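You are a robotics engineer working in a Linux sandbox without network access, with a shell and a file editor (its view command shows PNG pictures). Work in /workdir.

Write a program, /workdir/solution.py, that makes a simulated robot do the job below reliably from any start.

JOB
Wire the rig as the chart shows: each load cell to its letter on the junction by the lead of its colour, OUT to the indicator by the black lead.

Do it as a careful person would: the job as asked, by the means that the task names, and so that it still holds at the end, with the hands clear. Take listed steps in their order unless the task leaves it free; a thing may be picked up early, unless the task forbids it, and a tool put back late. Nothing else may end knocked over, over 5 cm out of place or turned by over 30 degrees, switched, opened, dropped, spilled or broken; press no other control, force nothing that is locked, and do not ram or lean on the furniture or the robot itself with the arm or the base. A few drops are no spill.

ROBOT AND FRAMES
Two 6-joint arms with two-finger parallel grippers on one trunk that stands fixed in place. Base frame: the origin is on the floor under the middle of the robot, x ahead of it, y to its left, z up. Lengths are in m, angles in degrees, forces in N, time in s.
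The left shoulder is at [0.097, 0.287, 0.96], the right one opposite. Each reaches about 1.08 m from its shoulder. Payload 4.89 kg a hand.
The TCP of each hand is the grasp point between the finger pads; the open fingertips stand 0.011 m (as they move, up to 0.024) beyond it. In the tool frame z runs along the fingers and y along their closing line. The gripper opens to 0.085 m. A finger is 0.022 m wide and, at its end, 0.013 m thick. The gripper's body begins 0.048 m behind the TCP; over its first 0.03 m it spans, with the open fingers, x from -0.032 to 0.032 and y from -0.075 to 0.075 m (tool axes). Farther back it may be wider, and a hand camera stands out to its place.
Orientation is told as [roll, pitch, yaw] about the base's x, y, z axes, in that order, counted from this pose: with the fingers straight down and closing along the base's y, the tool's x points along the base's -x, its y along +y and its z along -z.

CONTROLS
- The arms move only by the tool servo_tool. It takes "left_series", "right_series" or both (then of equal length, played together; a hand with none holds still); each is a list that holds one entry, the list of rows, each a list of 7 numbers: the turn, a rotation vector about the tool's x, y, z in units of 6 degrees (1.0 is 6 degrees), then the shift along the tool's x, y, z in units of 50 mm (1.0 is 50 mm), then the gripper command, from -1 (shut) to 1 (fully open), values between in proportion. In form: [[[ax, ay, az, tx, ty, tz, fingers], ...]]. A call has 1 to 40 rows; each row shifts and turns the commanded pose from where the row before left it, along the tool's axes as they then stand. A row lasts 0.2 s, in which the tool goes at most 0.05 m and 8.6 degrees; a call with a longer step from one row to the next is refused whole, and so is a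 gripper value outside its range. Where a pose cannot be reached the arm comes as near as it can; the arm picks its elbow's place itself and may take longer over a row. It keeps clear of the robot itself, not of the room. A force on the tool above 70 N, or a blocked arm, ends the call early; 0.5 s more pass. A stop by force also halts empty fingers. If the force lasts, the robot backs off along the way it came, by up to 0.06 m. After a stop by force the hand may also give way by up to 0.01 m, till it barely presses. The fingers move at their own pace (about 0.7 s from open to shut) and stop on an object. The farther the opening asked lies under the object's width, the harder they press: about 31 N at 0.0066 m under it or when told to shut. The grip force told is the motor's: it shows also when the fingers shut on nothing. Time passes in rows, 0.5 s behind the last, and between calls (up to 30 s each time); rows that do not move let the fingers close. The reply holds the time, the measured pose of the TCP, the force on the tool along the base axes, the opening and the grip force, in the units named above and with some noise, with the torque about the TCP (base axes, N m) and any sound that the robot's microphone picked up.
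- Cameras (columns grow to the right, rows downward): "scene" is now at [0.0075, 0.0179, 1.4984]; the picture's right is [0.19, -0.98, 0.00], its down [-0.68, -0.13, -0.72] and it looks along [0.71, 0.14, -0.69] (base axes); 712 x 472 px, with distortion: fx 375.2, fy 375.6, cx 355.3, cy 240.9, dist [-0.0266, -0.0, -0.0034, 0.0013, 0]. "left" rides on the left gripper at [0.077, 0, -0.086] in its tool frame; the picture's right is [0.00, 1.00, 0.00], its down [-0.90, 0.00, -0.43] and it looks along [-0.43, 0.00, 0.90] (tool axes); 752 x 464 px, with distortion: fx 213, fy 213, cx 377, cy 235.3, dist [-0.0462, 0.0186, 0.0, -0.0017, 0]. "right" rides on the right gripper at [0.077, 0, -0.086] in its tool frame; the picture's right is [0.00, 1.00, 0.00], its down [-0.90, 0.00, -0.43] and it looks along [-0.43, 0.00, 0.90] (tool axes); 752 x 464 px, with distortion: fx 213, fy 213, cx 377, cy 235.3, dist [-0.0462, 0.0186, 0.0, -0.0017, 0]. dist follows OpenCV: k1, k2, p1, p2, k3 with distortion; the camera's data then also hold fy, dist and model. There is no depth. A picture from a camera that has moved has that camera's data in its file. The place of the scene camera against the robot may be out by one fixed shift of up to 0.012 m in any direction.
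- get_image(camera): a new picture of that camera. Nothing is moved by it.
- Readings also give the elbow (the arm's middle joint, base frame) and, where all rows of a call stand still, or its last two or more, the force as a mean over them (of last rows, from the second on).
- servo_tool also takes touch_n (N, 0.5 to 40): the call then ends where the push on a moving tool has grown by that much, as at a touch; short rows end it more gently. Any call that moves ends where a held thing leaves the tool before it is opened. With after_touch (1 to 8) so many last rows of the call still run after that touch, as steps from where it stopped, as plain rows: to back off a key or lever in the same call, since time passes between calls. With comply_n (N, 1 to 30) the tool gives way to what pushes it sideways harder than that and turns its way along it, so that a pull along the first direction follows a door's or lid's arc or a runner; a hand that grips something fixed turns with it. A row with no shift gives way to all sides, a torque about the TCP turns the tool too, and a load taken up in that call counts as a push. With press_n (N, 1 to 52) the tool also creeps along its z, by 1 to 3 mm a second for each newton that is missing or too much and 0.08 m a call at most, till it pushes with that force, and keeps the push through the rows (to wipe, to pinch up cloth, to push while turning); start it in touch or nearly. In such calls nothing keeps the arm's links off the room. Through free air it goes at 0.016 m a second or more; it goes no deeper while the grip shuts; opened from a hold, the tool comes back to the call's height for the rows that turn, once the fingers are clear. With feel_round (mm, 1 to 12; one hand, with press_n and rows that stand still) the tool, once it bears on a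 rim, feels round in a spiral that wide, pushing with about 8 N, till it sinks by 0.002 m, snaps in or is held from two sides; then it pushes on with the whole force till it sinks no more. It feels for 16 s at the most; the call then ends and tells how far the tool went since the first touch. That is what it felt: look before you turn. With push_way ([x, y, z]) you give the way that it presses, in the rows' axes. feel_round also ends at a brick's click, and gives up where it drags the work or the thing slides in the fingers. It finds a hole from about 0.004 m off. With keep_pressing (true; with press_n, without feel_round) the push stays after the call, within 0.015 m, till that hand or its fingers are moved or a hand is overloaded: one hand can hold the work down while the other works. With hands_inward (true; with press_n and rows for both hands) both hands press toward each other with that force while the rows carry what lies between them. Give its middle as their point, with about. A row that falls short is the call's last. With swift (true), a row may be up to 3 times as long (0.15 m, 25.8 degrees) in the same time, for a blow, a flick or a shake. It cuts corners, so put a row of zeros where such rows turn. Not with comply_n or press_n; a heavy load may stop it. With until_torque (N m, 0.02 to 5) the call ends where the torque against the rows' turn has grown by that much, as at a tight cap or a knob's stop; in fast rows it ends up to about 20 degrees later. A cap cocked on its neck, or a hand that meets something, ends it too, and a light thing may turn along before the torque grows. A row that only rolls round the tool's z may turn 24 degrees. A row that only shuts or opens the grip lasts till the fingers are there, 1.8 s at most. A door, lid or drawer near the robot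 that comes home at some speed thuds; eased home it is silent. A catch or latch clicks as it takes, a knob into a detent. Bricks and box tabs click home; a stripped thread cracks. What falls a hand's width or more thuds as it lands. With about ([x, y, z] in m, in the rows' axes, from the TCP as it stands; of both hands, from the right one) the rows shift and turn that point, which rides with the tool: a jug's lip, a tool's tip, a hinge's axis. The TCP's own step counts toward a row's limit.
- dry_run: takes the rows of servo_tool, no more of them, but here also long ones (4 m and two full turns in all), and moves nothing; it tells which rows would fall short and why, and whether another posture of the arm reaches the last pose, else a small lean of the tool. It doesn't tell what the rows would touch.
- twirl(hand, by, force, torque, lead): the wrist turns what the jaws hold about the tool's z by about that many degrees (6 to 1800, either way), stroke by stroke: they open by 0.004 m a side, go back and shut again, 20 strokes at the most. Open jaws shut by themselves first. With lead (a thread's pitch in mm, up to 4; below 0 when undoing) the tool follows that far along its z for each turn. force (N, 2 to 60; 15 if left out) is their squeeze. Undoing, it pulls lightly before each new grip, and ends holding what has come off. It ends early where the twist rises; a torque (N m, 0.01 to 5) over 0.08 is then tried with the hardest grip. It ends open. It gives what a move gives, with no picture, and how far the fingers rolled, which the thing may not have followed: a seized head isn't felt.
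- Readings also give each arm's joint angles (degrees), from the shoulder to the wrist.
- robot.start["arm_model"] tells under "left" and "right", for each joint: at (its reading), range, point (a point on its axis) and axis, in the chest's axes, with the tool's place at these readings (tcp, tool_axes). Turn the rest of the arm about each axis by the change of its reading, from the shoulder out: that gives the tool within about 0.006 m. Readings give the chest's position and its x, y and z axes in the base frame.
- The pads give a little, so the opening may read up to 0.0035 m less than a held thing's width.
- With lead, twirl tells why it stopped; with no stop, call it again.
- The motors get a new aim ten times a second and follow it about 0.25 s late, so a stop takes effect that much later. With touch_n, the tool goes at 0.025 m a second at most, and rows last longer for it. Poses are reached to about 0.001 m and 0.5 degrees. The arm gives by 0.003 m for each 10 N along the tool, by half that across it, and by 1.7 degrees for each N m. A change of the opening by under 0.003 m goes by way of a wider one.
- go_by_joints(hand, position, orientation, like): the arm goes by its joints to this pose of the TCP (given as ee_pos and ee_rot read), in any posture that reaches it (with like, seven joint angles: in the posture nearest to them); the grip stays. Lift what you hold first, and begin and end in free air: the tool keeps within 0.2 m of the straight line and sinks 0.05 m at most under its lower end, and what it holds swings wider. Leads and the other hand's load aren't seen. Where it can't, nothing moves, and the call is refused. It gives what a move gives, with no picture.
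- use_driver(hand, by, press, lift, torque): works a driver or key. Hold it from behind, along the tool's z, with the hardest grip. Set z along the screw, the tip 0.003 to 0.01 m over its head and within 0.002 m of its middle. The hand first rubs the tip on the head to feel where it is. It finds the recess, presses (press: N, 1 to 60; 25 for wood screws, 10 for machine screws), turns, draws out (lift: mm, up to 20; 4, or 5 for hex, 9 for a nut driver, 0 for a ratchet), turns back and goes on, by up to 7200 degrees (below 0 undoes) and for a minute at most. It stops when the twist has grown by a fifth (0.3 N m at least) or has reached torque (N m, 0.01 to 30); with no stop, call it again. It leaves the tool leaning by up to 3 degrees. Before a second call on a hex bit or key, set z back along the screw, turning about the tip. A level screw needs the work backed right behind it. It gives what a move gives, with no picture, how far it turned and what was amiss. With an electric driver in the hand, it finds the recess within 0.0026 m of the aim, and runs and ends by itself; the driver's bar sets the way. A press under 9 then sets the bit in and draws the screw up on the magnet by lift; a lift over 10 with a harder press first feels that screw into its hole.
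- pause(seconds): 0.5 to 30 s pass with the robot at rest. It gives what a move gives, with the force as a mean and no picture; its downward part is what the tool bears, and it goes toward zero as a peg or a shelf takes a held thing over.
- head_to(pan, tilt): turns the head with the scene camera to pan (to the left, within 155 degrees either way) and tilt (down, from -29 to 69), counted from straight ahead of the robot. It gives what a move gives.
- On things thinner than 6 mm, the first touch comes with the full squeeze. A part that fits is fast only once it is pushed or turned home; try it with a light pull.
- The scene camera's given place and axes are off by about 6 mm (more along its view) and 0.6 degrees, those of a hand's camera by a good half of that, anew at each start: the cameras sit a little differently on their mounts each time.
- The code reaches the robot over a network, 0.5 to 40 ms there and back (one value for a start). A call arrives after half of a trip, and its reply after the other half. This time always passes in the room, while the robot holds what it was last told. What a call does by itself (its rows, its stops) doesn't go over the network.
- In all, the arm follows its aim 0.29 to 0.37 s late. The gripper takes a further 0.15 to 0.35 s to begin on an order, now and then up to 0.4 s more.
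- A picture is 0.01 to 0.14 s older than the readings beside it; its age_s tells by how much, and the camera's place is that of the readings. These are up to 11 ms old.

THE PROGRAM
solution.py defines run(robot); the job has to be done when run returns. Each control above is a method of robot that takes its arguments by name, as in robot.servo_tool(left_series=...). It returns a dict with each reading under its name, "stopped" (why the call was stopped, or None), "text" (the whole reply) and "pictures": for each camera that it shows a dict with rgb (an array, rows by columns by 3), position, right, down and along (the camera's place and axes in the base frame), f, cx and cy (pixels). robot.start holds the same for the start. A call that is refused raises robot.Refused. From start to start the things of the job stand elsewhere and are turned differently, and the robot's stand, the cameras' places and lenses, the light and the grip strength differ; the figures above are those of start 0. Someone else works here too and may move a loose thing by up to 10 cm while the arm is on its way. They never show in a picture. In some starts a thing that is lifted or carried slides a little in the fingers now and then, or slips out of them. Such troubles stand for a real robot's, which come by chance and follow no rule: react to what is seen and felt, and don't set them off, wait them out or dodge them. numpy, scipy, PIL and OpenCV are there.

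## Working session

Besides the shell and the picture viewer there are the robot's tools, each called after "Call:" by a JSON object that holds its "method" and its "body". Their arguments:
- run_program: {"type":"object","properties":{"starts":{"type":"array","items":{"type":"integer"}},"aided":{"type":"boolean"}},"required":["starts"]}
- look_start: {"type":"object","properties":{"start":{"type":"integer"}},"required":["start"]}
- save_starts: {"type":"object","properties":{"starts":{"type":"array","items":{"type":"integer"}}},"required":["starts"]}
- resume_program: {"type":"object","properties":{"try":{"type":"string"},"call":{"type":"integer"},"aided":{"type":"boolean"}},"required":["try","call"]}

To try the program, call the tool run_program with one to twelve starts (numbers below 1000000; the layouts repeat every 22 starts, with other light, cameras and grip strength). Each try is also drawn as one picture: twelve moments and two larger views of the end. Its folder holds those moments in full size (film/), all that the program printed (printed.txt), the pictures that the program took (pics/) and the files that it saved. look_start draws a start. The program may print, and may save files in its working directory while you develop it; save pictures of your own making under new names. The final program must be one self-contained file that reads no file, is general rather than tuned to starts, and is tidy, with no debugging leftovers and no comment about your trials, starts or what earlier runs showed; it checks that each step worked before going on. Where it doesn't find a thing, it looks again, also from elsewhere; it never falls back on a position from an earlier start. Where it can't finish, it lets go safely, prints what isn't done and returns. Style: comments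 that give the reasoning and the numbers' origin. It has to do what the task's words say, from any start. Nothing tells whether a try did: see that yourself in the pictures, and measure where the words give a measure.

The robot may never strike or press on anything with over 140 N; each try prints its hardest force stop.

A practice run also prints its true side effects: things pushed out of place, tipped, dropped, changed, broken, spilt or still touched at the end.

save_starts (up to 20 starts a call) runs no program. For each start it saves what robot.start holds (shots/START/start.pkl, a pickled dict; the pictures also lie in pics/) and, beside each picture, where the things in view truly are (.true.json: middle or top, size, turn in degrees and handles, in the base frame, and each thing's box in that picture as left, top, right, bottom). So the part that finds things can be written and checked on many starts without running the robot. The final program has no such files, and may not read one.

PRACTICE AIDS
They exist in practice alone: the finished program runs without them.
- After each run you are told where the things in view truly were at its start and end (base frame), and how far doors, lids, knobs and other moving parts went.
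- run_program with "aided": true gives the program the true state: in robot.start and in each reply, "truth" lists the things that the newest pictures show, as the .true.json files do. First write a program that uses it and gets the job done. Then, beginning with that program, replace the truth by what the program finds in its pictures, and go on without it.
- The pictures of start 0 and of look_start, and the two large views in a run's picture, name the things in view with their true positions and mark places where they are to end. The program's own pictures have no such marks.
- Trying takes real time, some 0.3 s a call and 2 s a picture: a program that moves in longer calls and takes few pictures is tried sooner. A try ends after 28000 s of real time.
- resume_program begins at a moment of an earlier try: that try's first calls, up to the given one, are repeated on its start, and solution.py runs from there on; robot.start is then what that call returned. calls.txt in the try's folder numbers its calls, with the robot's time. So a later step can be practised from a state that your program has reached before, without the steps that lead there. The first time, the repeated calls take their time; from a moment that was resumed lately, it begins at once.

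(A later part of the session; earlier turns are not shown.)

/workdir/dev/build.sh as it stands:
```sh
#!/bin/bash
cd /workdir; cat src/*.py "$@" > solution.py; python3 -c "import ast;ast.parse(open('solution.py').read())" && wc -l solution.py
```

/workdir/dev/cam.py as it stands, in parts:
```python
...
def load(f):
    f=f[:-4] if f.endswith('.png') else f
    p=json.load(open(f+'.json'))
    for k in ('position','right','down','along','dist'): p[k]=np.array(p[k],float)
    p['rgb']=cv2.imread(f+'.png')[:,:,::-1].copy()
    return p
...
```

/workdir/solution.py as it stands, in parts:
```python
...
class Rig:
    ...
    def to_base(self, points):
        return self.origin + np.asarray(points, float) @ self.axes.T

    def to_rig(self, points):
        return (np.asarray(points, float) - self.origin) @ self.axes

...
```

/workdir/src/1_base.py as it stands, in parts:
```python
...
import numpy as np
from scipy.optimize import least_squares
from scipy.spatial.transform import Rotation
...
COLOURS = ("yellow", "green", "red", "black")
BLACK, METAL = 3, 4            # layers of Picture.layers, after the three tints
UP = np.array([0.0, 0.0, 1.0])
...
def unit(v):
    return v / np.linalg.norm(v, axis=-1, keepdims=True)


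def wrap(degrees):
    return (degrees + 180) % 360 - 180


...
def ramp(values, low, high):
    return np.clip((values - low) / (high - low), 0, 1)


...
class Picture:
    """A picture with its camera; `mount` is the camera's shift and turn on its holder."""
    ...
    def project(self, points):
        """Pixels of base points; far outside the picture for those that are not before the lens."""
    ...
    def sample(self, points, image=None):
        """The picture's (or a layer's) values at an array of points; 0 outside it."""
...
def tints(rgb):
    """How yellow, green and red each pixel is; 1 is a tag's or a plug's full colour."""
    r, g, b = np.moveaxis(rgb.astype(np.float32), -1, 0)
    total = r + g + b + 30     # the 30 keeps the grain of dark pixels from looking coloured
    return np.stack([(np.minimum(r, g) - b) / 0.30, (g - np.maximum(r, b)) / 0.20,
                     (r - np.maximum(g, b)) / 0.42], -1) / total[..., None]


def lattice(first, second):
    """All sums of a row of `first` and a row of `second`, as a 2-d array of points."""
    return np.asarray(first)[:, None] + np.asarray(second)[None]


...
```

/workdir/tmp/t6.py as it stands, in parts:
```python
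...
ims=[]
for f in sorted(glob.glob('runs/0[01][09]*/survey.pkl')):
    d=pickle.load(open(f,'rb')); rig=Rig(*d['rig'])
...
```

View /workdir/tmp/a.png

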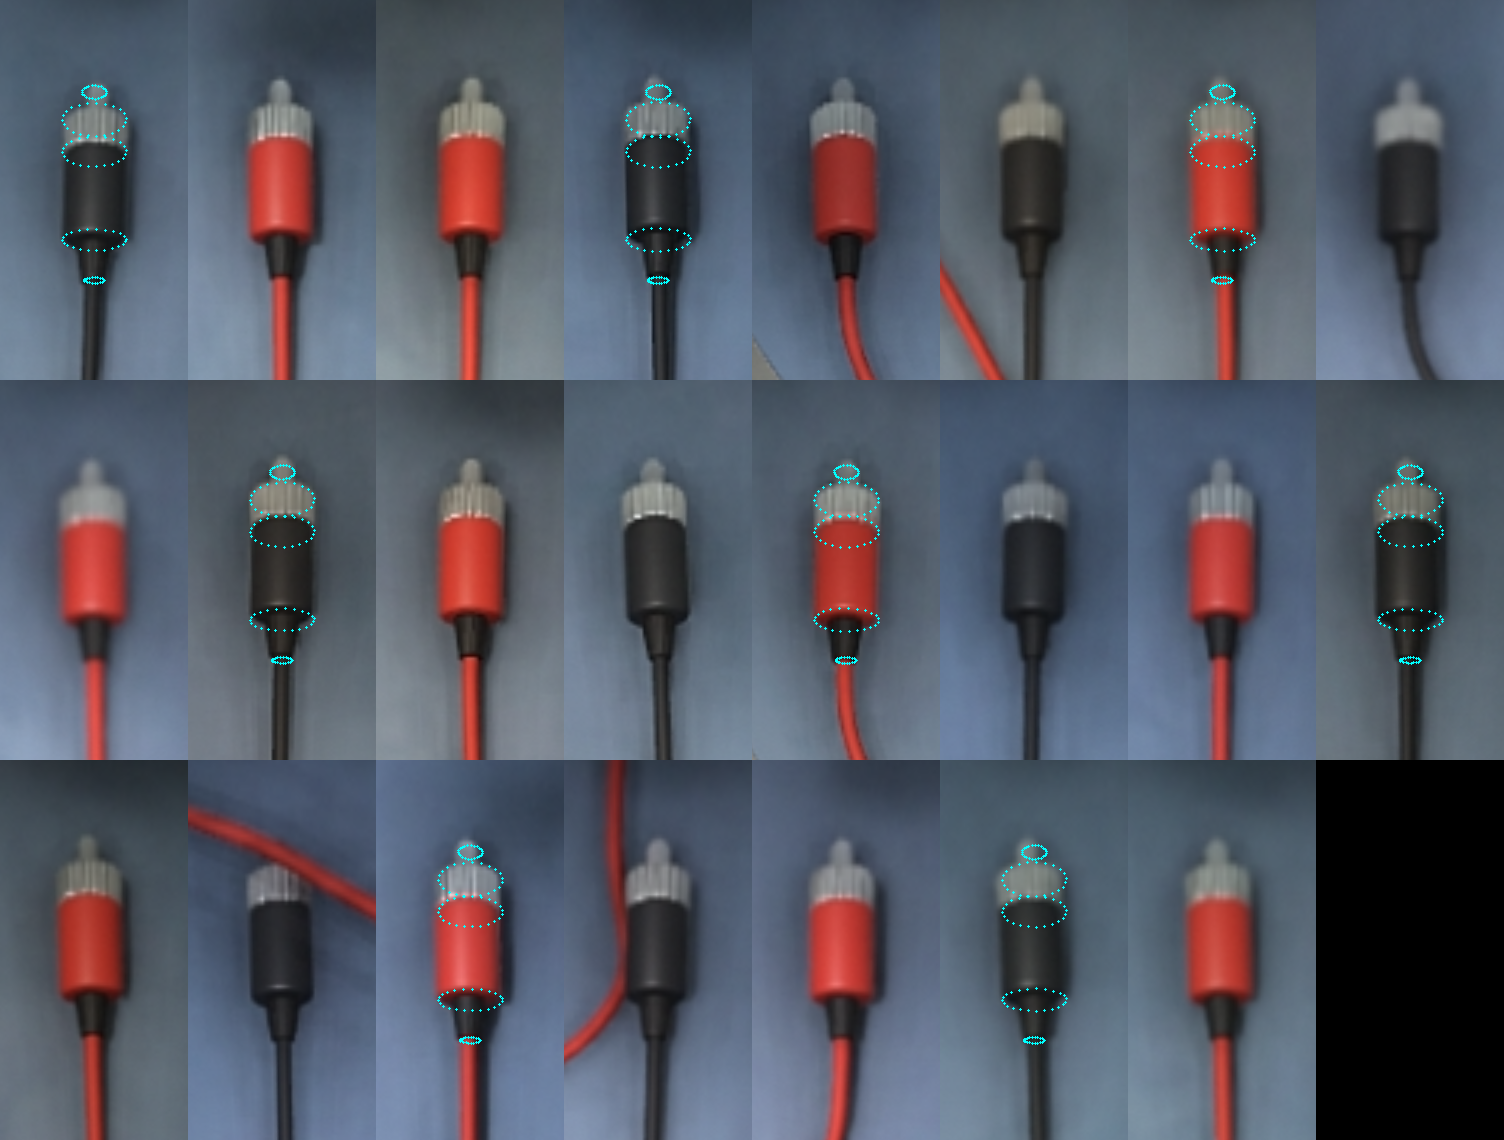

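```bash
cd /workdir
cat > src/3_see.py <<'E'
# ----------------------------------------------------------- plugs and cables
# Along a plug, from its middle: black boot -24..-14 mm, coloured body -14..7,
# metal ring 7..15, pin 15..25.  Body and ring are 16 mm thick, the cable 4.
PLUG_RADIUS, PIN_TIP, RING_FRONT, BOOT_END = 0.008, 0.025, 0.015, -0.024
OWN = -1                       # stands for the layer of the plug's own colour


def direction(heading, rise=0.0):
    heading, rise = np.radians(heading), np.radians(rise)
    return np.stack([np.cos(heading) * np.cos(rise), np.sin(heading) * np.cos(rise),
                     np.sin(rise) * np.ones_like(heading)], -1)


def fingertip(gap):
    """How far the fingertips stand beyond the TCP: they swing on 57.5 mm links, from 11 to 24 mm."""
    return np.sqrt(0.0575 ** 2 - (gap / 2 - 0.0055) ** 2) - 0.033


@dataclass
class Plug:
    colour: int
    pose: np.ndarray           # x, y, z in the rig frame, heading and rise of the pin in degrees
    score: float = 0.0

    @property
    def centre(self):
        return self.pose[:3]

    def point(self, along):
        return self.centre + along * direction(*self.pose[3:])


class TopView:
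    """A hand picture redrawn as a map of the bench, and sorted into layers from 0 to 1."""

    def __init__(self, picture, rig, arm, middle, half_size, cell):
        self.camera, self.cell = rig.to_rig(picture.position), cell
        self.corner = np.asarray(middle[:2]) - half_size
        xs, ys = (self.corner[i] + np.arange(0, 2 * half_size[i], cell) for i in (0, 1))
        self.points = lattice(np.outer(xs, [1, 0, 0]), np.outer(ys, [0, 1, 0]) + PLUG_RADIUS * UP)
        points = rig.to_base(self.points)
        u, v = np.moveaxis(picture.project(points), -1, 0)
        finger_row = picture.project(arm.position + arm.axes @ [0.013, 0, fingertip(arm.gap) + 0.001])[1]
        self.seen = (u > 0) & (u < picture.rgb.shape[1] - 1) & (v > 0) & (v < finger_row)
        self.rgb = picture.sample(points)
        on_bench = self.seen & (self.points[..., 0] < -0.004)

        # The bare bench under this light and shadow: a median over 5 cm, which no plug can sway.
        skip = max(round(0.002 / cell), 1)
        small, known = self.rgb[::skip, ::skip], on_bench[::skip, ::skip]
        nearest = ndimage.distance_transform_edt(~known, return_distances=False, return_indices=True)
        mirrored = np.clip(2 * nearest - np.indices(known.shape), 0, np.reshape(known.shape, (2, 1, 1)) - 1)
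        bench = cv2.medianBlur(small[tuple(np.where(known[tuple(mirrored)], mirrored, nearest))], 25)
        bench = cv2.resize(cv2.blur(bench.astype(np.float32), (3, 3)), self.rgb.shape[1::-1])
        ratio = (self.rgb + np.float32(5)) / (bench + 5)

        colour = ramp(tints(self.rgb), 0.2, 0.7)
        plain = 1 - colour.max(2)
        # Against the blue bench, black stands out most in blue and metal in red.
        black = ramp(-ratio[..., 2], -0.85, -0.5) * plain
        metal = ramp(ratio[..., 0], 1.05, 1.4) * plain
        self.layers = (np.dstack([colour, black, metal]) * self.seen[..., None]).astype(np.float32)

    def at(self, points, layer):
        """A layer's values where the camera sees these points of the rig frame."""
        image = np.ascontiguousarray(self.layers[..., layer]) if np.ndim(layer) == 0 else layer
        sight = points - self.camera
        flat = (self.camera[:2] + sight[..., :2] * (PLUG_RADIUS - self.camera[2]) / sight[..., 2:] - self.corner)
        flat = (flat / self.cell).astype(np.float32).reshape(-1, flat.shape[-2], 2)
        return cv2.remap(image, flat[..., 1], flat[..., 0], cv2.INTER_LINEAR).reshape(points.shape[:-1])

    def covers(self, point):
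        return self.at(point + 0.022 * direction(np.arange(0, 360, 45.0)), self.seen.astype(np.float32)).min() > 0.5


def outline(along, across, radius, outward, layer, weight):
    """Points on a plug's edge, on both sides of it; sizes in mm, `outward` along the plug (0: sideways)."""
    return [(s / 1000, side * t / 1000, np.sqrt(radius ** 2 - t ** 2) / 1000, outward, layer, weight)
            for s in along for t in across for side in (-1, 1)]


LYING_EDGES = np.array(
    outline((-11, -8, -5, -2, 1, 4), (8,), 8, 0, OWN, 1) + outline((-14,), (5.2, 6.4), 7.6, -1, OWN, 1)
    + outline((7,), (1, 3.5, 6), 8, 1, OWN, 1) + outline((7,), (1, 3.5, 6), 8, -1, METAL, 1)
    + outline((9.5, 12.5), (8,), 8, 0, METAL, 1) + outline((15,), (4.5, 6.3), 8, 1, METAL, 0.7)
    + outline((21,), (3,), 3, 0, METAL, 0.5) + outline((-19, -22), (3.2,), 3.2, 0, BLACK, 1))


def edge_score(view, colour, poses, edges, margins):
    """For each pose, how much more of the right layer lies inside the plug's outline than outside."""
    axis = direction(poses[:, 3], poses[:, 4])[:, None]
    sight = unit(view.camera - poses[:, None, :3])
    ahead = (sight * axis).sum(-1, keepdims=True)
    top = unit(sight - ahead * axis)
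    side, lengthwise = np.cross(top, axis), unit(axis - ahead * sight)
    along, across, height, outward = (edges[None, :, i, None] for i in range(4))
    # Where an end face is turned to the camera, its far rim is the outline.
    far_rim = (np.abs(along) > 0.01) & (outward * ahead > 0)
    points = poses[:, None, :3] + along * axis + across * side + np.where(far_rim, -height, height) * top
    normal = np.where(outward == 0, np.sign(across) * side, outward * lengthwise)
    score = np.zeros(len(poses))
    for layer in np.unique(edges[:, 4]):
        these = edges[:, 4] == layer
        steps = np.concatenate([-np.array(margins), margins])[:, None, None, None]
        values = view.at(points[:, these] + steps * normal[:, these], colour if layer == OWN else int(layer))
        score -= (np.sign(steps[..., 0]) * values).sum(0) @ edges[these, 5]
    return score / len(margins) / edges[:, 5].sum()


def climb(score, pose, spread, rounds=7):
    """The best pose near this one, by drawing ever closer round the best samples."""
    draws = np.random.default_rng(0)
    spread = np.diag(np.asarray(spread, float))
    for _ in range(rounds):
        poses = np.vstack([pose, pose + draws.normal(size=(250, len(pose))) @ spread])
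        scores = score(poses)
        best = poses[np.argsort(-scores)[:25]]
        pose, spread = best[0], 0.3 * spread + 0.7 * np.linalg.qr((best - best[0]) / 5, mode="r")
    return pose, scores.max()


def plug_score(views, colour, poses, margins=(0.0008, 0.002)):
    return np.mean([edge_score(view, colour, poses, LYING_EDGES, margins) for view in views], 0)


def find_plugs(view, colours):
    """The plugs of these colours that lie on the bench in this view."""
    tries = np.array(list(itertools.product(*[np.arange(-0.006, 0.007, 0.003)] * 2, [0], range(0, 360, 15), [0])))
    tries[:, :3] += 0.003 * direction(tries[:, 3])     # the body's middle is 3 mm behind the plug's
    plugs = []
    for colour in colours:
        width = round(0.011 / view.cell)
        solid = cv2.blur(view.layers[..., colour] * (view.points[..., 0] < 0.004), (width, width))
        solid = cv2.GaussianBlur(solid, (0, 0), 0.002 / view.cell)
        peaks = (solid > 0.55) & (solid == ndimage.maximum_filter(solid, width))
        for point in view.points[peaks][np.argsort(-solid[peaks])[:25]]:
            poses = tries + [*point, 0, 0]
            scores = plug_score([view], colour, poses, (0.003,))
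            if scores.max() > 0.25:
                pose, score = climb(lambda p: plug_score([view], colour, p), poses[scores.argmax()],
                                    (0.0015, 0.0015, 1e-9, 7, 1e-9), 4)
                plugs.append(Plug(colour, pose, score))
    return distinct(plugs)


def distinct(plugs):
    """The best of those that are one and the same plug."""
    kept = []
    for plug in sorted(plugs, key=lambda p: -p.score):
        if all(np.linalg.norm(plug.centre - other.centre) > (0.015 if other.colour == plug.colour else 0.01)
               for other in kept):
            kept.append(plug)
    return kept


E
sed -i 's/^from scipy.optimize import least_squares/from scipy import ndimage\nfrom scipy.optimize import least_squares/' src/1_base.py; dev/build.sh dev/tail_survey.py
cat > tmp/t7.py <<'E'
import sys,glob,pickle,types,time; sys.path.insert(0,'.')
from solution import *
from PIL import Image
res=[];ims=[]
for f in sorted(glob.glob('runs/0[01][09]*/survey.pkl')):
    d=pickle.load(open(f,'rb')); rig=Rig(*d['rig'])
    T=[]
    for t in d['truth']:
        if 'plug' in t['name']:
            c=t['name'].split()[0]; ce=np.array(t['centre'])
            lead=[x for x in d['truth'] if x['name']==c+' lead'][0]
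            end=min(np.array(lead['corners']),key=lambda e:np.linalg.norm(e-ce))
            T.append((COLOURS.index(c),rig.to_rig(ce),np.degrees(np.arctan2(*(ce-end)[1::-1]))))
    for s in d['shots']:
        p=Picture(s['data'],d['mounts'][s['side']]); arm=types.SimpleNamespace(position=s['pos'],axes=s['axes'],gap=s['gap'])
        cam=rig.to_rig(p.position); t0=time.time()
        v=TopView(p,rig,arm,[-0.14,cam[1]],np.array([0.17,0.25]),0.001) if s['tag']=='over' else TopView(p,rig,arm,rig.to_rig(s['pos']),np.array([0.09,0.09]),0.0005)
        P=find_plugs(v,range(4)); dt=time.time()-t0
        used=set()
        for c,ce,h in T:
            if not v.covers(ce): continue
            m=[q for q in P if q.colour==c and np.linalg.norm(q.centre-ce)<0.008]
            if m: used.add(id(m[0])); res.append((s['tag']=='over',c,m[0].score,np.linalg.norm(m[0].centre-ce)*1000,abs(wrap(m[0].pose[3]-h)),dt))
            if not m or m[0].score<0.42 or res[-1][3]>3 or res[-1][4]>12: print(f[5:16],s['tag'],COLOURS[c],ce.round(3),(ce-cam).round(2),np.round(res[-1][2:5],2) if m else 'MISS')
        for q in P:
            if id(q) not in used and q.score>0.25 and v.covers(q.centre): print('   false',f[5:16],COLOURS[q.colour],q.pose.round(3),round(q.score,2))
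        if s['tag']=='over' and 'start11' in f or 'start32' in f and s['tag']=='over':
            Ly=v.layers; o=Ly[...,0:1]*[255,255,0]+Ly[...,1:2]*[0,255,0]+Ly[...,2:3]*[255,0,0]+Ly[...,3:4]*[0,80,255]+Ly[...,4:5]*[255,255,255]
            ims.append(np.clip(o,0,255).astype(np.uint8)[::-1,::-1])
res=np.array(res,float)
for o in (1,0):
  for c in range(4):
    r=res[(res[:,0]==o)&(res[:,1]==c)]
    if len(r): print(o,COLOURS[c],len(r),'score',np.percentile(r[:,2],[0,10,50]).round(2),'mm',np.percentile(r[:,3],[50,90,100]).round(1),'deg',np.percentile(r[:,4],[50,90,100]).round(1),'t',r[:,5].mean().round(2))
Image.fromarray(np.vstack([np.hstack(ims[0:3][::-1]),np.hstack(ims[4:7][::-1])])).save('tmp/a.png')
E
python3 tmp/t7.py | tail -50
```

```text
534 solution.py
   false 010_start28 black [-2.17000e-01  1.68000e-01  8.00000e-03  2.65823e+02 -0.00000e+00] 0.28
   false 010_start28 black [-8.30000e-02  4.10000e-02  8.00000e-03  3.04347e+02 -0.00000e+00] 0.26
   false 010_start29 black [-1.52000e-01 -6.80000e-02  8.00000e-03  2.82939e+02  0.00000e+00] 0.27
   false 010_start29 black [-2.36000e-01 -2.78000e-01  8.00000e-03  2.41182e+02 -0.00000e+00] 0.26
   false 010_start29 black [-2.36000e-01 -2.40000e-01  8.00000e-03  1.18555e+02  0.00000e+00] 0.31
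   false 010_start29 black [-7.60000e-02 -2.36000e-01  8.00000e-03  2.47932e+02  0.00000e+00] 0.31
   false 010_start29 black [-1.8500e-01 -2.4100e-01  8.0000e-03  1.1754e+02  0.0000e+00] 0.3
   false 010_start29 black [-1.55000e-01  3.00000e-03  8.00000e-03  2.53677e+02 -0.00000e+00] 0.27
   false 010_start29 black [-2.10000e-01  4.00000e-03  8.00000e-03  2.52048e+02  0.00000e+00] 0.26
   false 010_start29 black [-2.70000e-02 -2.50000e-01  8.00000e-03  2.61674e+02  0.00000e+00] 0.26
   false 010_start29 black [-2.15000e-01  4.20000e-02  8.00000e-03  2.87502e+02 -0.00000e+00] 0.34
   false 010_start29 black [-1.53000e-01  3.90000e-02  8.00000e-03  2.14588e+02  0.00000e+00] 0.32
   false 010_start29 black [-9.700e-02  8.600e-02  8.000e-03  2.393e+02  0.000e+00] 0.3
   false 010_start29 black [-1.5800e-01 -3.0000e-03  8.0000e-03  8.4507e+01  0.0000e+00] 0.32
   false 010_start29 black [-2.36000e-01 -2.79000e-01  8.00000e-03  2.41552e+02 -0.00000e+00] 0.27
   false 010_start30 black [-2.40000e-01 -2.76000e-01  8.00000e-03  2.47524e+02 -0.00000e+00] 0.27
010_start30 over black [-0.098  0.083  0.008] [ 0.08  0.14 -0.26] MISS
010_start30 over black [-0.055  0.054  0.008] [ 0.13  0.11 -0.26] MISS
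010_start30 over green [-0.099 -0.266  0.008] [ 0.08 -0.21 -0.26] [0.37 0.81 3.48]
010_start30 over green [-0.053 -0.242  0.008] [ 0.13 -0.19 -0.26] [0.38 0.72 1.86]
   false 010_start30 red [-5.4000e-02  5.4000e-02  8.0000e-03  5.8451e+01  0.0000e+00] 0.35
   false 010_start30 black [-1.93000e-01 -2.34000e-01  8.00000e-03  1.25107e+02 -0.00000e+00] 0.3
   false 010_start30 black [-1.04000e-01 -2.51000e-01  8.00000e-03  1.39544e+02  0.00000e+00] 0.29
   false 010_start30 black [-1.05000e-01  7.20000e-02  8.00000e-03  2.27766e+02 -0.00000e+00] 0.25
010_start30 over black [-0.055  0.054  0.008] [ 0.13 -0.12 -0.26] MISS
   false 010_start30 black [-1.47000e-01  1.87000e-01  8.00000e-03  2.76093e+02  0.00000e+00] 0.26
   false 010_start30 black [-6.30000e-02  6.30000e-02  8.00000e-03  3.41005e+02 -0.00000e+00] 0.25
   false 010_start30 black [-1.46000e-01  1.85000e-01  8.00000e-03  2.76526e+02 -0.00000e+00] 0.29
   false 010_start30 black [-2.40000e-01 -2.77000e-01  8.00000e-03  2.48483e+02  0.00000e+00] 0.28
   false 010_start31 black [-7.80000e-02 -1.89000e-01  8.00000e-03  3.49614e+02 -0.00000e+00] 0.26
   false 010_start31 black [-2.12000e-01 -2.56000e-01  8.00000e-03  2.50091e+02  0.00000e+00] 0.26
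   false 010_start31 black [-1.23000e-01 -1.40000e-02  8.00000e-03  2.41518e+02 -0.00000e+00] 0.33
   false 010_start31 black [-1.65000e-01 -2.13000e-01  8.00000e-03  2.90979e+02  0.00000e+00] 0.32
   false 010_start31 black [-7.6000e-02 -1.9200e-01  8.0000e-03  3.4849e+02  0.0000e+00] 0.29
   false 010_start31 black [-1.19000e-01  2.60000e-02  8.00000e-03  2.84487e+02 -0.00000e+00] 0.41
   false 010_start31 black [-6.60000e-02  2.30000e-02  8.00000e-03  2.73551e+02 -0.00000e+00] 0.36
   false 010_start31 black [-1.87000e-01  1.65000e-01  8.00000e-03  2.65754e+02  0.00000e+00] 0.28
   false 010_start31 black [-2.11000e-01 -2.58000e-01  8.00000e-03  2.51243e+02 -0.00000e+00] 0.27
   false 010_start32 black [-2.23000e-01 -2.10000e-01  8.00000e-03  1.39519e+02 -0.00000e+00] 0.3
   false 010_start32 black [-1.77000e-01 -1.94000e-01  8.00000e-03  1.37322e+02  0.00000e+00] 0.28
   false 010_start32 black [-2.27000e-01  8.20000e-02  8.00000e-03  2.54735e+02 -0.00000e+00] 0.27
   false 010_start32 black [-7.30000e-02  9.70000e-02  8.00000e-03  2.36211e+02 -0.00000e+00] 0.28
   false 010_start32 black [-1.81000e-01  1.32000e-01  8.00000e-03  2.77077e+02 -0.00000e+00] 0.27
   false 010_start32 black [-2.3300e-01  1.1900e-01  8.0000e-03  1.2716e+02  0.0000e+00] 0.26
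1 yellow 65 score [0.49 0.54 0.62] mm [0.7 1.2 1.6] deg [2.3 4.  6. ] t 1.04
1 green 69 score [0.35 0.54 0.63] mm [0.7 1.2 1.6] deg [1.4 2.8 3.9] t 1.02
1 red 42 score [0.56 0.6  0.67] mm [0.7 1.2 1.8] deg [1.1 2.6 3.2] t 1.03
1 black 42 score [0.5  0.54 0.62] mm [0.7 1.2 1.5] deg [ 1.8  3.4 68.9] t 1.08
0 red 25 score [0.78 0.83 0.86] mm [0.7 1.3 1.4] deg [0.9 1.6 2. ] t 0.31
0 black 22 score [0.64 0.67 0.75] mm [0.5 0.9 1.3] deg [ 1.3  2.3 66.3] t 0.28
```

View /workdir/tmp/a.png

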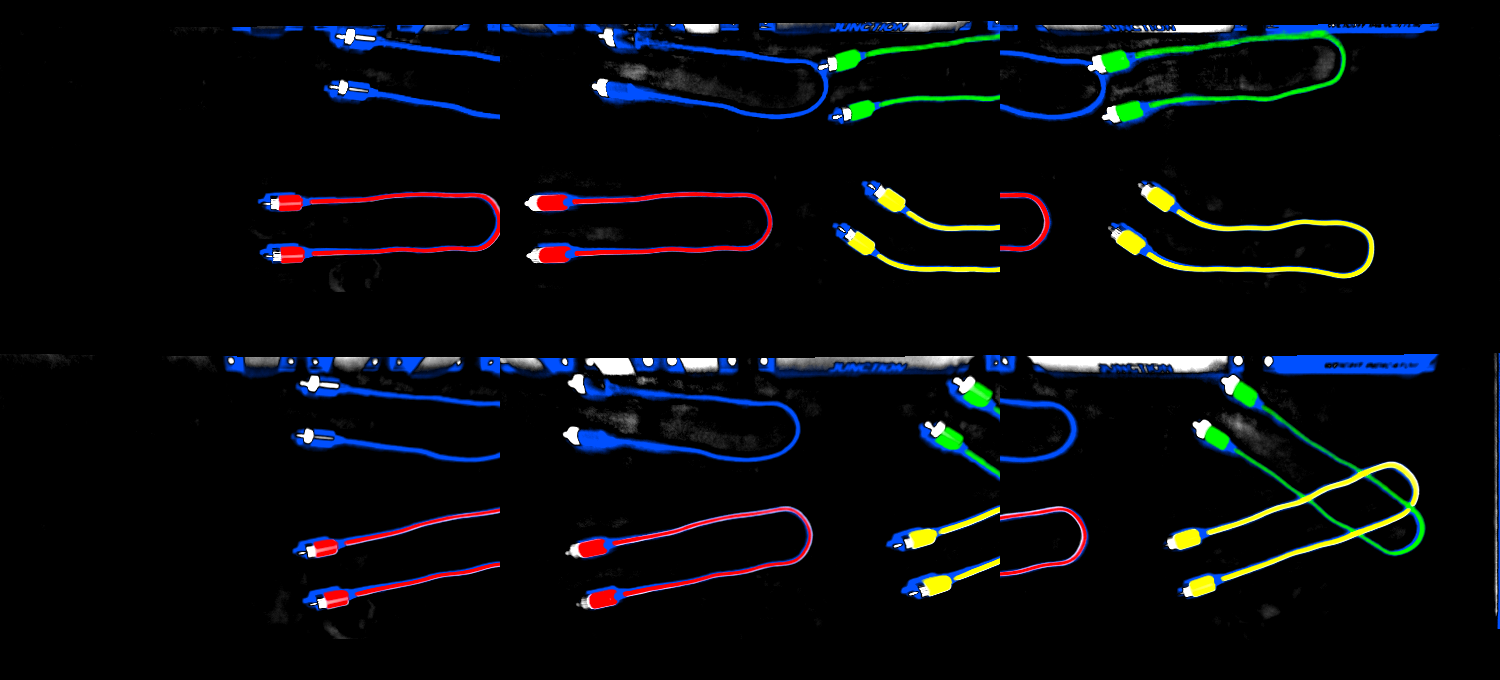

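```bash
cd /workdir && ls -la . src dev tmp runs && cat src/1_base.py
```

```text
.:
total 68
drwxr-xr-x  9 agent agent  4096 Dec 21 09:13 .
drwxr-xr-x 22 root  root   4096 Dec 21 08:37 ..
drwxr-xr-x  2 agent agent  4096 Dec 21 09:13 dev
drwxr-xr-x  2 agent agent  4096 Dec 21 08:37 pics
drwxr-xr-x 20 agent agent  4096 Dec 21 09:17 runs
drwxr-xr-x 24 agent agent  4096 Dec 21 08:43 shots
-rw-r--r--  1 agent agent 26708 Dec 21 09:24 solution.py
drwxr-xr-x  2 agent agent  4096 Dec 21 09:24 src
drwxr-xr-x  3 agent agent  4096 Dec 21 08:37 start0
drwxr-xr-x  2 agent agent  4096 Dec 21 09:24 tmp

dev:
total 28
drwxr-xr-x 2 agent agent 4096 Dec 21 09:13 .
drwxr-xr-x 9 agent agent 4096 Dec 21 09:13 ..
-rw-r--r-- 1 agent agent 2068 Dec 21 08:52 base.py
-rwxr-xr-x 1 agent agent  141 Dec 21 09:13 build.sh
-rw-r--r-- 1 agent agent 2287 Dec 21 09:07 cam.py
-rw-r--r-- 1 agent agent  827 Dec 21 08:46 sheet.py
-rw-r--r-- 1 agent agent 2852 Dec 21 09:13 tail_survey.py

runs:
total 80
drwxr-xr-x 20 agent agent 4096 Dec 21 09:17 .
drwxr-xr-x  9 agent agent 4096 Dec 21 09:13 ..
drwxr-xr-x  3 agent agent 4096 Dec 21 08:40 002_start1
drwxr-xr-x  4 agent agent 4096 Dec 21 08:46 004_start0
drwxr-xr-x  4 agent agent 4096 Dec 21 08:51 005_start0
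drwxr-xr-x  4 agent agent 4096 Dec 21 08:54 006_start0
drwxr-xr-x  4 agent agent 4096 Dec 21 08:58 007_start0
drwxr-xr-x  4 agent agent 4096 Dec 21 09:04 008_start0
drwxr-xr-x  4 agent agent 4096 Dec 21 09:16 009_start1
drwxr-xr-x  4 agent agent 4096 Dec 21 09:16 009_start11
drwxr-xr-x  4 agent agent 4096 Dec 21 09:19 010_start22
drwxr-xr-x  4 agent agent 4096 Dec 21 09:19 010_start24
drwxr-xr-x  4 agent agent 4096 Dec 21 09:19 010_start25
drwxr-xr-x  4 agent agent 4096 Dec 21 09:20 010_start26
drwxr-xr-x  4 agent agent 4096 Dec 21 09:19 010_start27
drwxr-xr-x  4 agent agent 4096 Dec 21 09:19 010_start28
drwxr-xr-x  4 agent agent 4096 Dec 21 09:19 010_start29
drwxr-xr-x  4 agent agent 4096 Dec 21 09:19 010_start30
drwxr-xr-x  4 agent agent 4096 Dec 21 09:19 010_start31
drwxr-xr-x  4 agent agent 4096 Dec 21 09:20 010_start32

src:
total 36
drwxr-xr-x 2 agent agent 4096 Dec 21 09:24 .
drwxr-xr-x 9 agent agent 4096 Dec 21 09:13 ..
-rw-r--r-- 1 agent agent 8438 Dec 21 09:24 1_base.py
-rw-r--r-- 1 agent agent 7448 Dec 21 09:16 2_rig.py
-rw-r--r-- 1 agent agent 7970 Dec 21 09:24 3_see.py

tmp:
total 13672
drwxr-xr-x 2 agent agent    4096 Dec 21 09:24 .
drwxr-xr-x 9 agent agent    4096 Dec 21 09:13 ..
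-rw-r--r-- 1 agent agent  262981 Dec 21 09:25 a.png
-rw-r--r-- 1 agent agent  837602 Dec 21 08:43 c0.png
-rw-r--r-- 1 agent agent 2445106 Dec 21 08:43 m0.png
-rw-r--r-- 1 agent agent 2439409 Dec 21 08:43 m1.png
-rw-r--r-- 1 agent agent 2445531 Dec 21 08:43 m2.png
-rw-r--r-- 1 agent agent 1653936 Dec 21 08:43 m3.png
-rw-r--r-- 1 agent agent     958 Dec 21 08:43 mont.py
-rw-r--r-- 1 agent agent    1273 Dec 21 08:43 mont2.py
-rw-r--r-- 1 agent agent 2087283 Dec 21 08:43 n0.png
-rw-r--r-- 1 agent agent 1766259 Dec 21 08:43 n1.png
-rw-r--r-- 1 agent agent    1554 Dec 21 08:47 t1.py
-rw-r--r-- 1 agent agent    2372 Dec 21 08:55 t2.py
-rw-r--r-- 1 agent agent     731 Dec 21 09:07 t3.py
-rw-r--r-- 1 agent agent    2197 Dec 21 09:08 t4.py
-rw-r--r-- 1 agent agent     660 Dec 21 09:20 t5.py
-rw-r--r-- 1 agent agent    1280 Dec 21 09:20 t6.py
-rw-r--r-- 1 agent agent    2402 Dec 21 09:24 t7.py
"""Wires the three-cell weighing rig."""
import itertools
from dataclasses import dataclass

import cv2
import numpy as np
from scipy import ndimage
from scipy.optimize import least_squares
from scipy.spatial.transform import Rotation

# ------------------------------------------------------------------ the parts
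# Sizes in m, measured with the calibrated hand cameras.  Rig frame: origin on
# the table under the third cell's socket, x into the rig's front, y to the left.
SOCKET_Y = np.array([0.170, 0.085, 0.0, -0.099, -0.143, -0.187, -0.231, -0.335])
SOCKET_NAMES = ("the left cell", "the middle cell", "the right cell",
                "junction A", "junction B", "junction C", "OUT", "the indicator")
OUT, INDICATOR = 6, 7
SOCKET_Z = 0.040
TAG_Z = 0.060                  # middle of a cell's colour tag
BENCH_Z = 0.74                 # usual bench height: only a first guess, then measured
COLOURS = ("yellow", "green", "red", "black")
BLACK, METAL = 3, 4            # layers of Picture.layers, after the three tints
UP = np.array([0.0, 0.0, 1.0])
FINGERS_DOWN = np.diag([-1.0, 1.0, -1.0])
FULL_GAP = 0.085


class Trouble(Exception):
    """The job cannot go on."""


def unit(v):
    return v / np.linalg.norm(v, axis=-1, keepdims=True)


def wrap(degrees):
    return (degrees + 180) % 360 - 180


def turn(axes, *degrees):
    return Rotation.from_euler(axes, degrees if len(axes) > 1 else degrees[0], degrees=True).as_matrix()


def tool_axes(heading, lean=0.0, roll=0.0, rise=0.0):
    """Tool axes for something long that points along `heading` and `rise`s.

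    The fingers close across it, point forward by `lean` and are rolled about it.
    """
    return turn("ZYX", heading, -rise, roll) @ turn("y", -lean) @ FINGERS_DOWN


def ramp(values, low, high):
    return np.clip((values - low) / (high - low), 0, 1)


# -------------------------------------------------------------------- pictures
class Picture:
    """A picture with its camera; `mount` is the camera's shift and turn on its holder."""

    def __init__(self, data, mount=np.zeros(6)):
        self.data = data
        self.rgb = np.ascontiguousarray(data["rgb"])
        axes = np.stack([data["right"], data["down"], data["along"]], 1)
        self.position = data["position"] + axes @ mount[:3]
        self.axes = axes @ Rotation.from_rotvec(mount[3:]).as_matrix()

    def project(self, points):
        """Pixels of base points; far outside the picture for those that are not before the lens."""
        d = self.data
        c = (points - self.position) @ self.axes
        depth = np.maximum(c[..., 2], 1e-6)
        x, y = c[..., 0] / depth, c[..., 1] / depth
        r = x * x + y * y
        k1, k2, p1, p2, k3 = d.get("dist", np.zeros(5))
        s = 1 + r * (k1 + r * (k2 + r * k3))
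        u = d["f"] * (x * s + 2 * p1 * x * y + p2 * (r + 2 * x * x)) + d["cx"]
        v = d.get("fy", d["f"]) * (y * s + 2 * p2 * x * y + p1 * (r + 2 * y * y)) + d["cy"]
        # Beyond 68 degrees off the axis (r > 6) the lens model folds back.
        return np.where((r < 6)[..., None], np.stack([u, v], -1), -1e3)

    def sample(self, points, image=None):
        """The picture's (or a layer's) values at an array of points; 0 outside it."""
        uv = self.project(points).astype(np.float32)
        image = self.rgb if image is None else image
        flat = uv.reshape(-1, uv.shape[-2], 2)
        values = cv2.remap(image, flat[..., 0], flat[..., 1], cv2.INTER_LINEAR)
        return values.reshape(uv.shape[:-1] + image.shape[2:])


def tints(rgb):
    """How yellow, green and red each pixel is; 1 is a tag's or a plug's full colour."""
    r, g, b = np.moveaxis(rgb.astype(np.float32), -1, 0)
    total = r + g + b + 30     # the 30 keeps the grain of dark pixels from looking coloured
    return np.stack([(np.minimum(r, g) - b) / 0.30, (g - np.maximum(r, b)) / 0.20,
                     (r - np.maximum(g, b)) / 0.42], -1) / total[..., None]


def lattice(first, second):
    """All sums of a row of `first` and a row of `second`, as a 2-d array of points."""
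    return np.asarray(first)[:, None] + np.asarray(second)[None]


# ------------------------------------------------------------------------ arms
class Arm:
    """One arm: its readings, its reach, its moves and its camera."""

    def __init__(self, robot, side, readings):
        self.robot, self.side, self.readings = robot, side, readings
        self.mount = np.zeros(6)
        self.gap = FULL_GAP        # the opening last asked for
        self.heard = ""
        model = robot.start["arm_model"][side]
        point, axis = np.array(model["point"]), np.array(model["axis"])
        self.base = np.array(robot.start["chest position"]) + point[0]

        def in_plane(v):
            return np.linalg.norm(v - (v @ axis[1]) * axis[1])
        self.length = in_plane(point[3] - point[1]) + in_plane(point[4] - point[3])
        self.sideways = (point[5] - point[0]) @ axis[1]
        self.wrist_link = in_plane(point[6] - point[5] - ((point[6] - point[5]) @ axis[6]) * axis[6])
        self.hand_link = abs((np.array(model["tcp"]) - point[5]) @ axis[6])

    def read(self, name):
        return np.array(self.readings[f"{self.side}_{name}"], float)

    @property
    def position(self):
        return self.read("ee_pos")

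    @property
    def axes(self):
        return turn("xyz", *self.read("ee_rot")) @ FINGERS_DOWN

    def posture(self, position, axes):
        """The arm's bearing (degrees) at a tool pose, and how far (m) it is from stretched out."""
        wrist = position - self.hand_link * axes[:, 2] - self.base
        bearing = np.arctan2(wrist[1], wrist[0]) - np.arcsin(self.sideways / np.hypot(*wrist[:2]))
        across = np.array([-np.sin(bearing), np.cos(bearing), 0])
        forearm_end = wrist - self.sideways * across - self.wrist_link * unit(np.cross(axes[:, 2], across))
        return np.degrees(bearing), self.length - np.linalg.norm(forearm_end)

    def angles(self, position, axes):
        """Roll, pitch and yaw, the yaw counted the way round that the last joint can go."""
        roll, pitch, yaw = Rotation.from_matrix(axes @ FINGERS_DOWN).as_euler("xyz", degrees=True)
        bearing = self.posture(position, axes)[0]
        return np.array([roll, pitch, bearing + wrap(yaw - bearing)])

    def reaches(self, position, axes):
        """Within 12 mm of stretched out the elbow moves wildly; the last joint ends at 175 degrees."""
        bearing, spare = self.posture(position, axes)
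        return spare > 0.012 and abs(self.angles(position, axes)[2] - bearing) < 165

    def note(self, reply):
        self.readings.update({k: v for k, v in reply.items() if k.startswith(("left_", "right_"))})
        self.heard += " " + str(reply.get("heard") or "")
        return reply["stopped"]

    def move(self, *poses, gap=None, step=0.045, still=0, **options):
        """Goes through (position, axes) poses in rows of `step`; returns why it stopped, if it did."""
        if gap is not None:
            self.gap = gap
        fingers = float(np.clip(2 * self.gap / FULL_GAP - 1, -1, 1))
        position, axes = self.position, self.axes
        rows = []
        for goal, goal_axes in poses:
            start, first, last = position, self.angles(position, axes), self.angles(goal, goal_axes)
            count = int(max(np.linalg.norm(goal - start) / step, np.abs(last - first).sum() / 8)) + 1
            for share in np.arange(1, count + 1) / count:
                there = start + share * (goal - start)
                new = turn("xyz", *(first + share * (last - first))) @ FINGERS_DOWN
                spin = np.degrees(Rotation.from_matrix(axes.T @ new).as_rotvec())
                rows.append([*(spin / 6).tolist(), *((there - position) @ axes / 0.05).tolist(), fingers])
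                position, axes = there, new
        rows += [[0.0] * 6 + [fingers]] * still
        for i in range(0, len(rows), 40):
            stopped = self.note(self.robot.servo_tool(**{self.side + "_series": [rows[i:i + 40]]}, **options))
            if stopped:
                return stopped
        return None

    def set_gap(self, gap):
        self.move(gap=gap, still=1)

    def look(self):
        """A picture lags its readings by up to 0.14 s, so the arm first comes to rest."""
        self.note(self.robot.pause(seconds=0.5))
        return Picture(self.robot.get_image(camera=self.side)["pictures"][self.side], self.mount)
```

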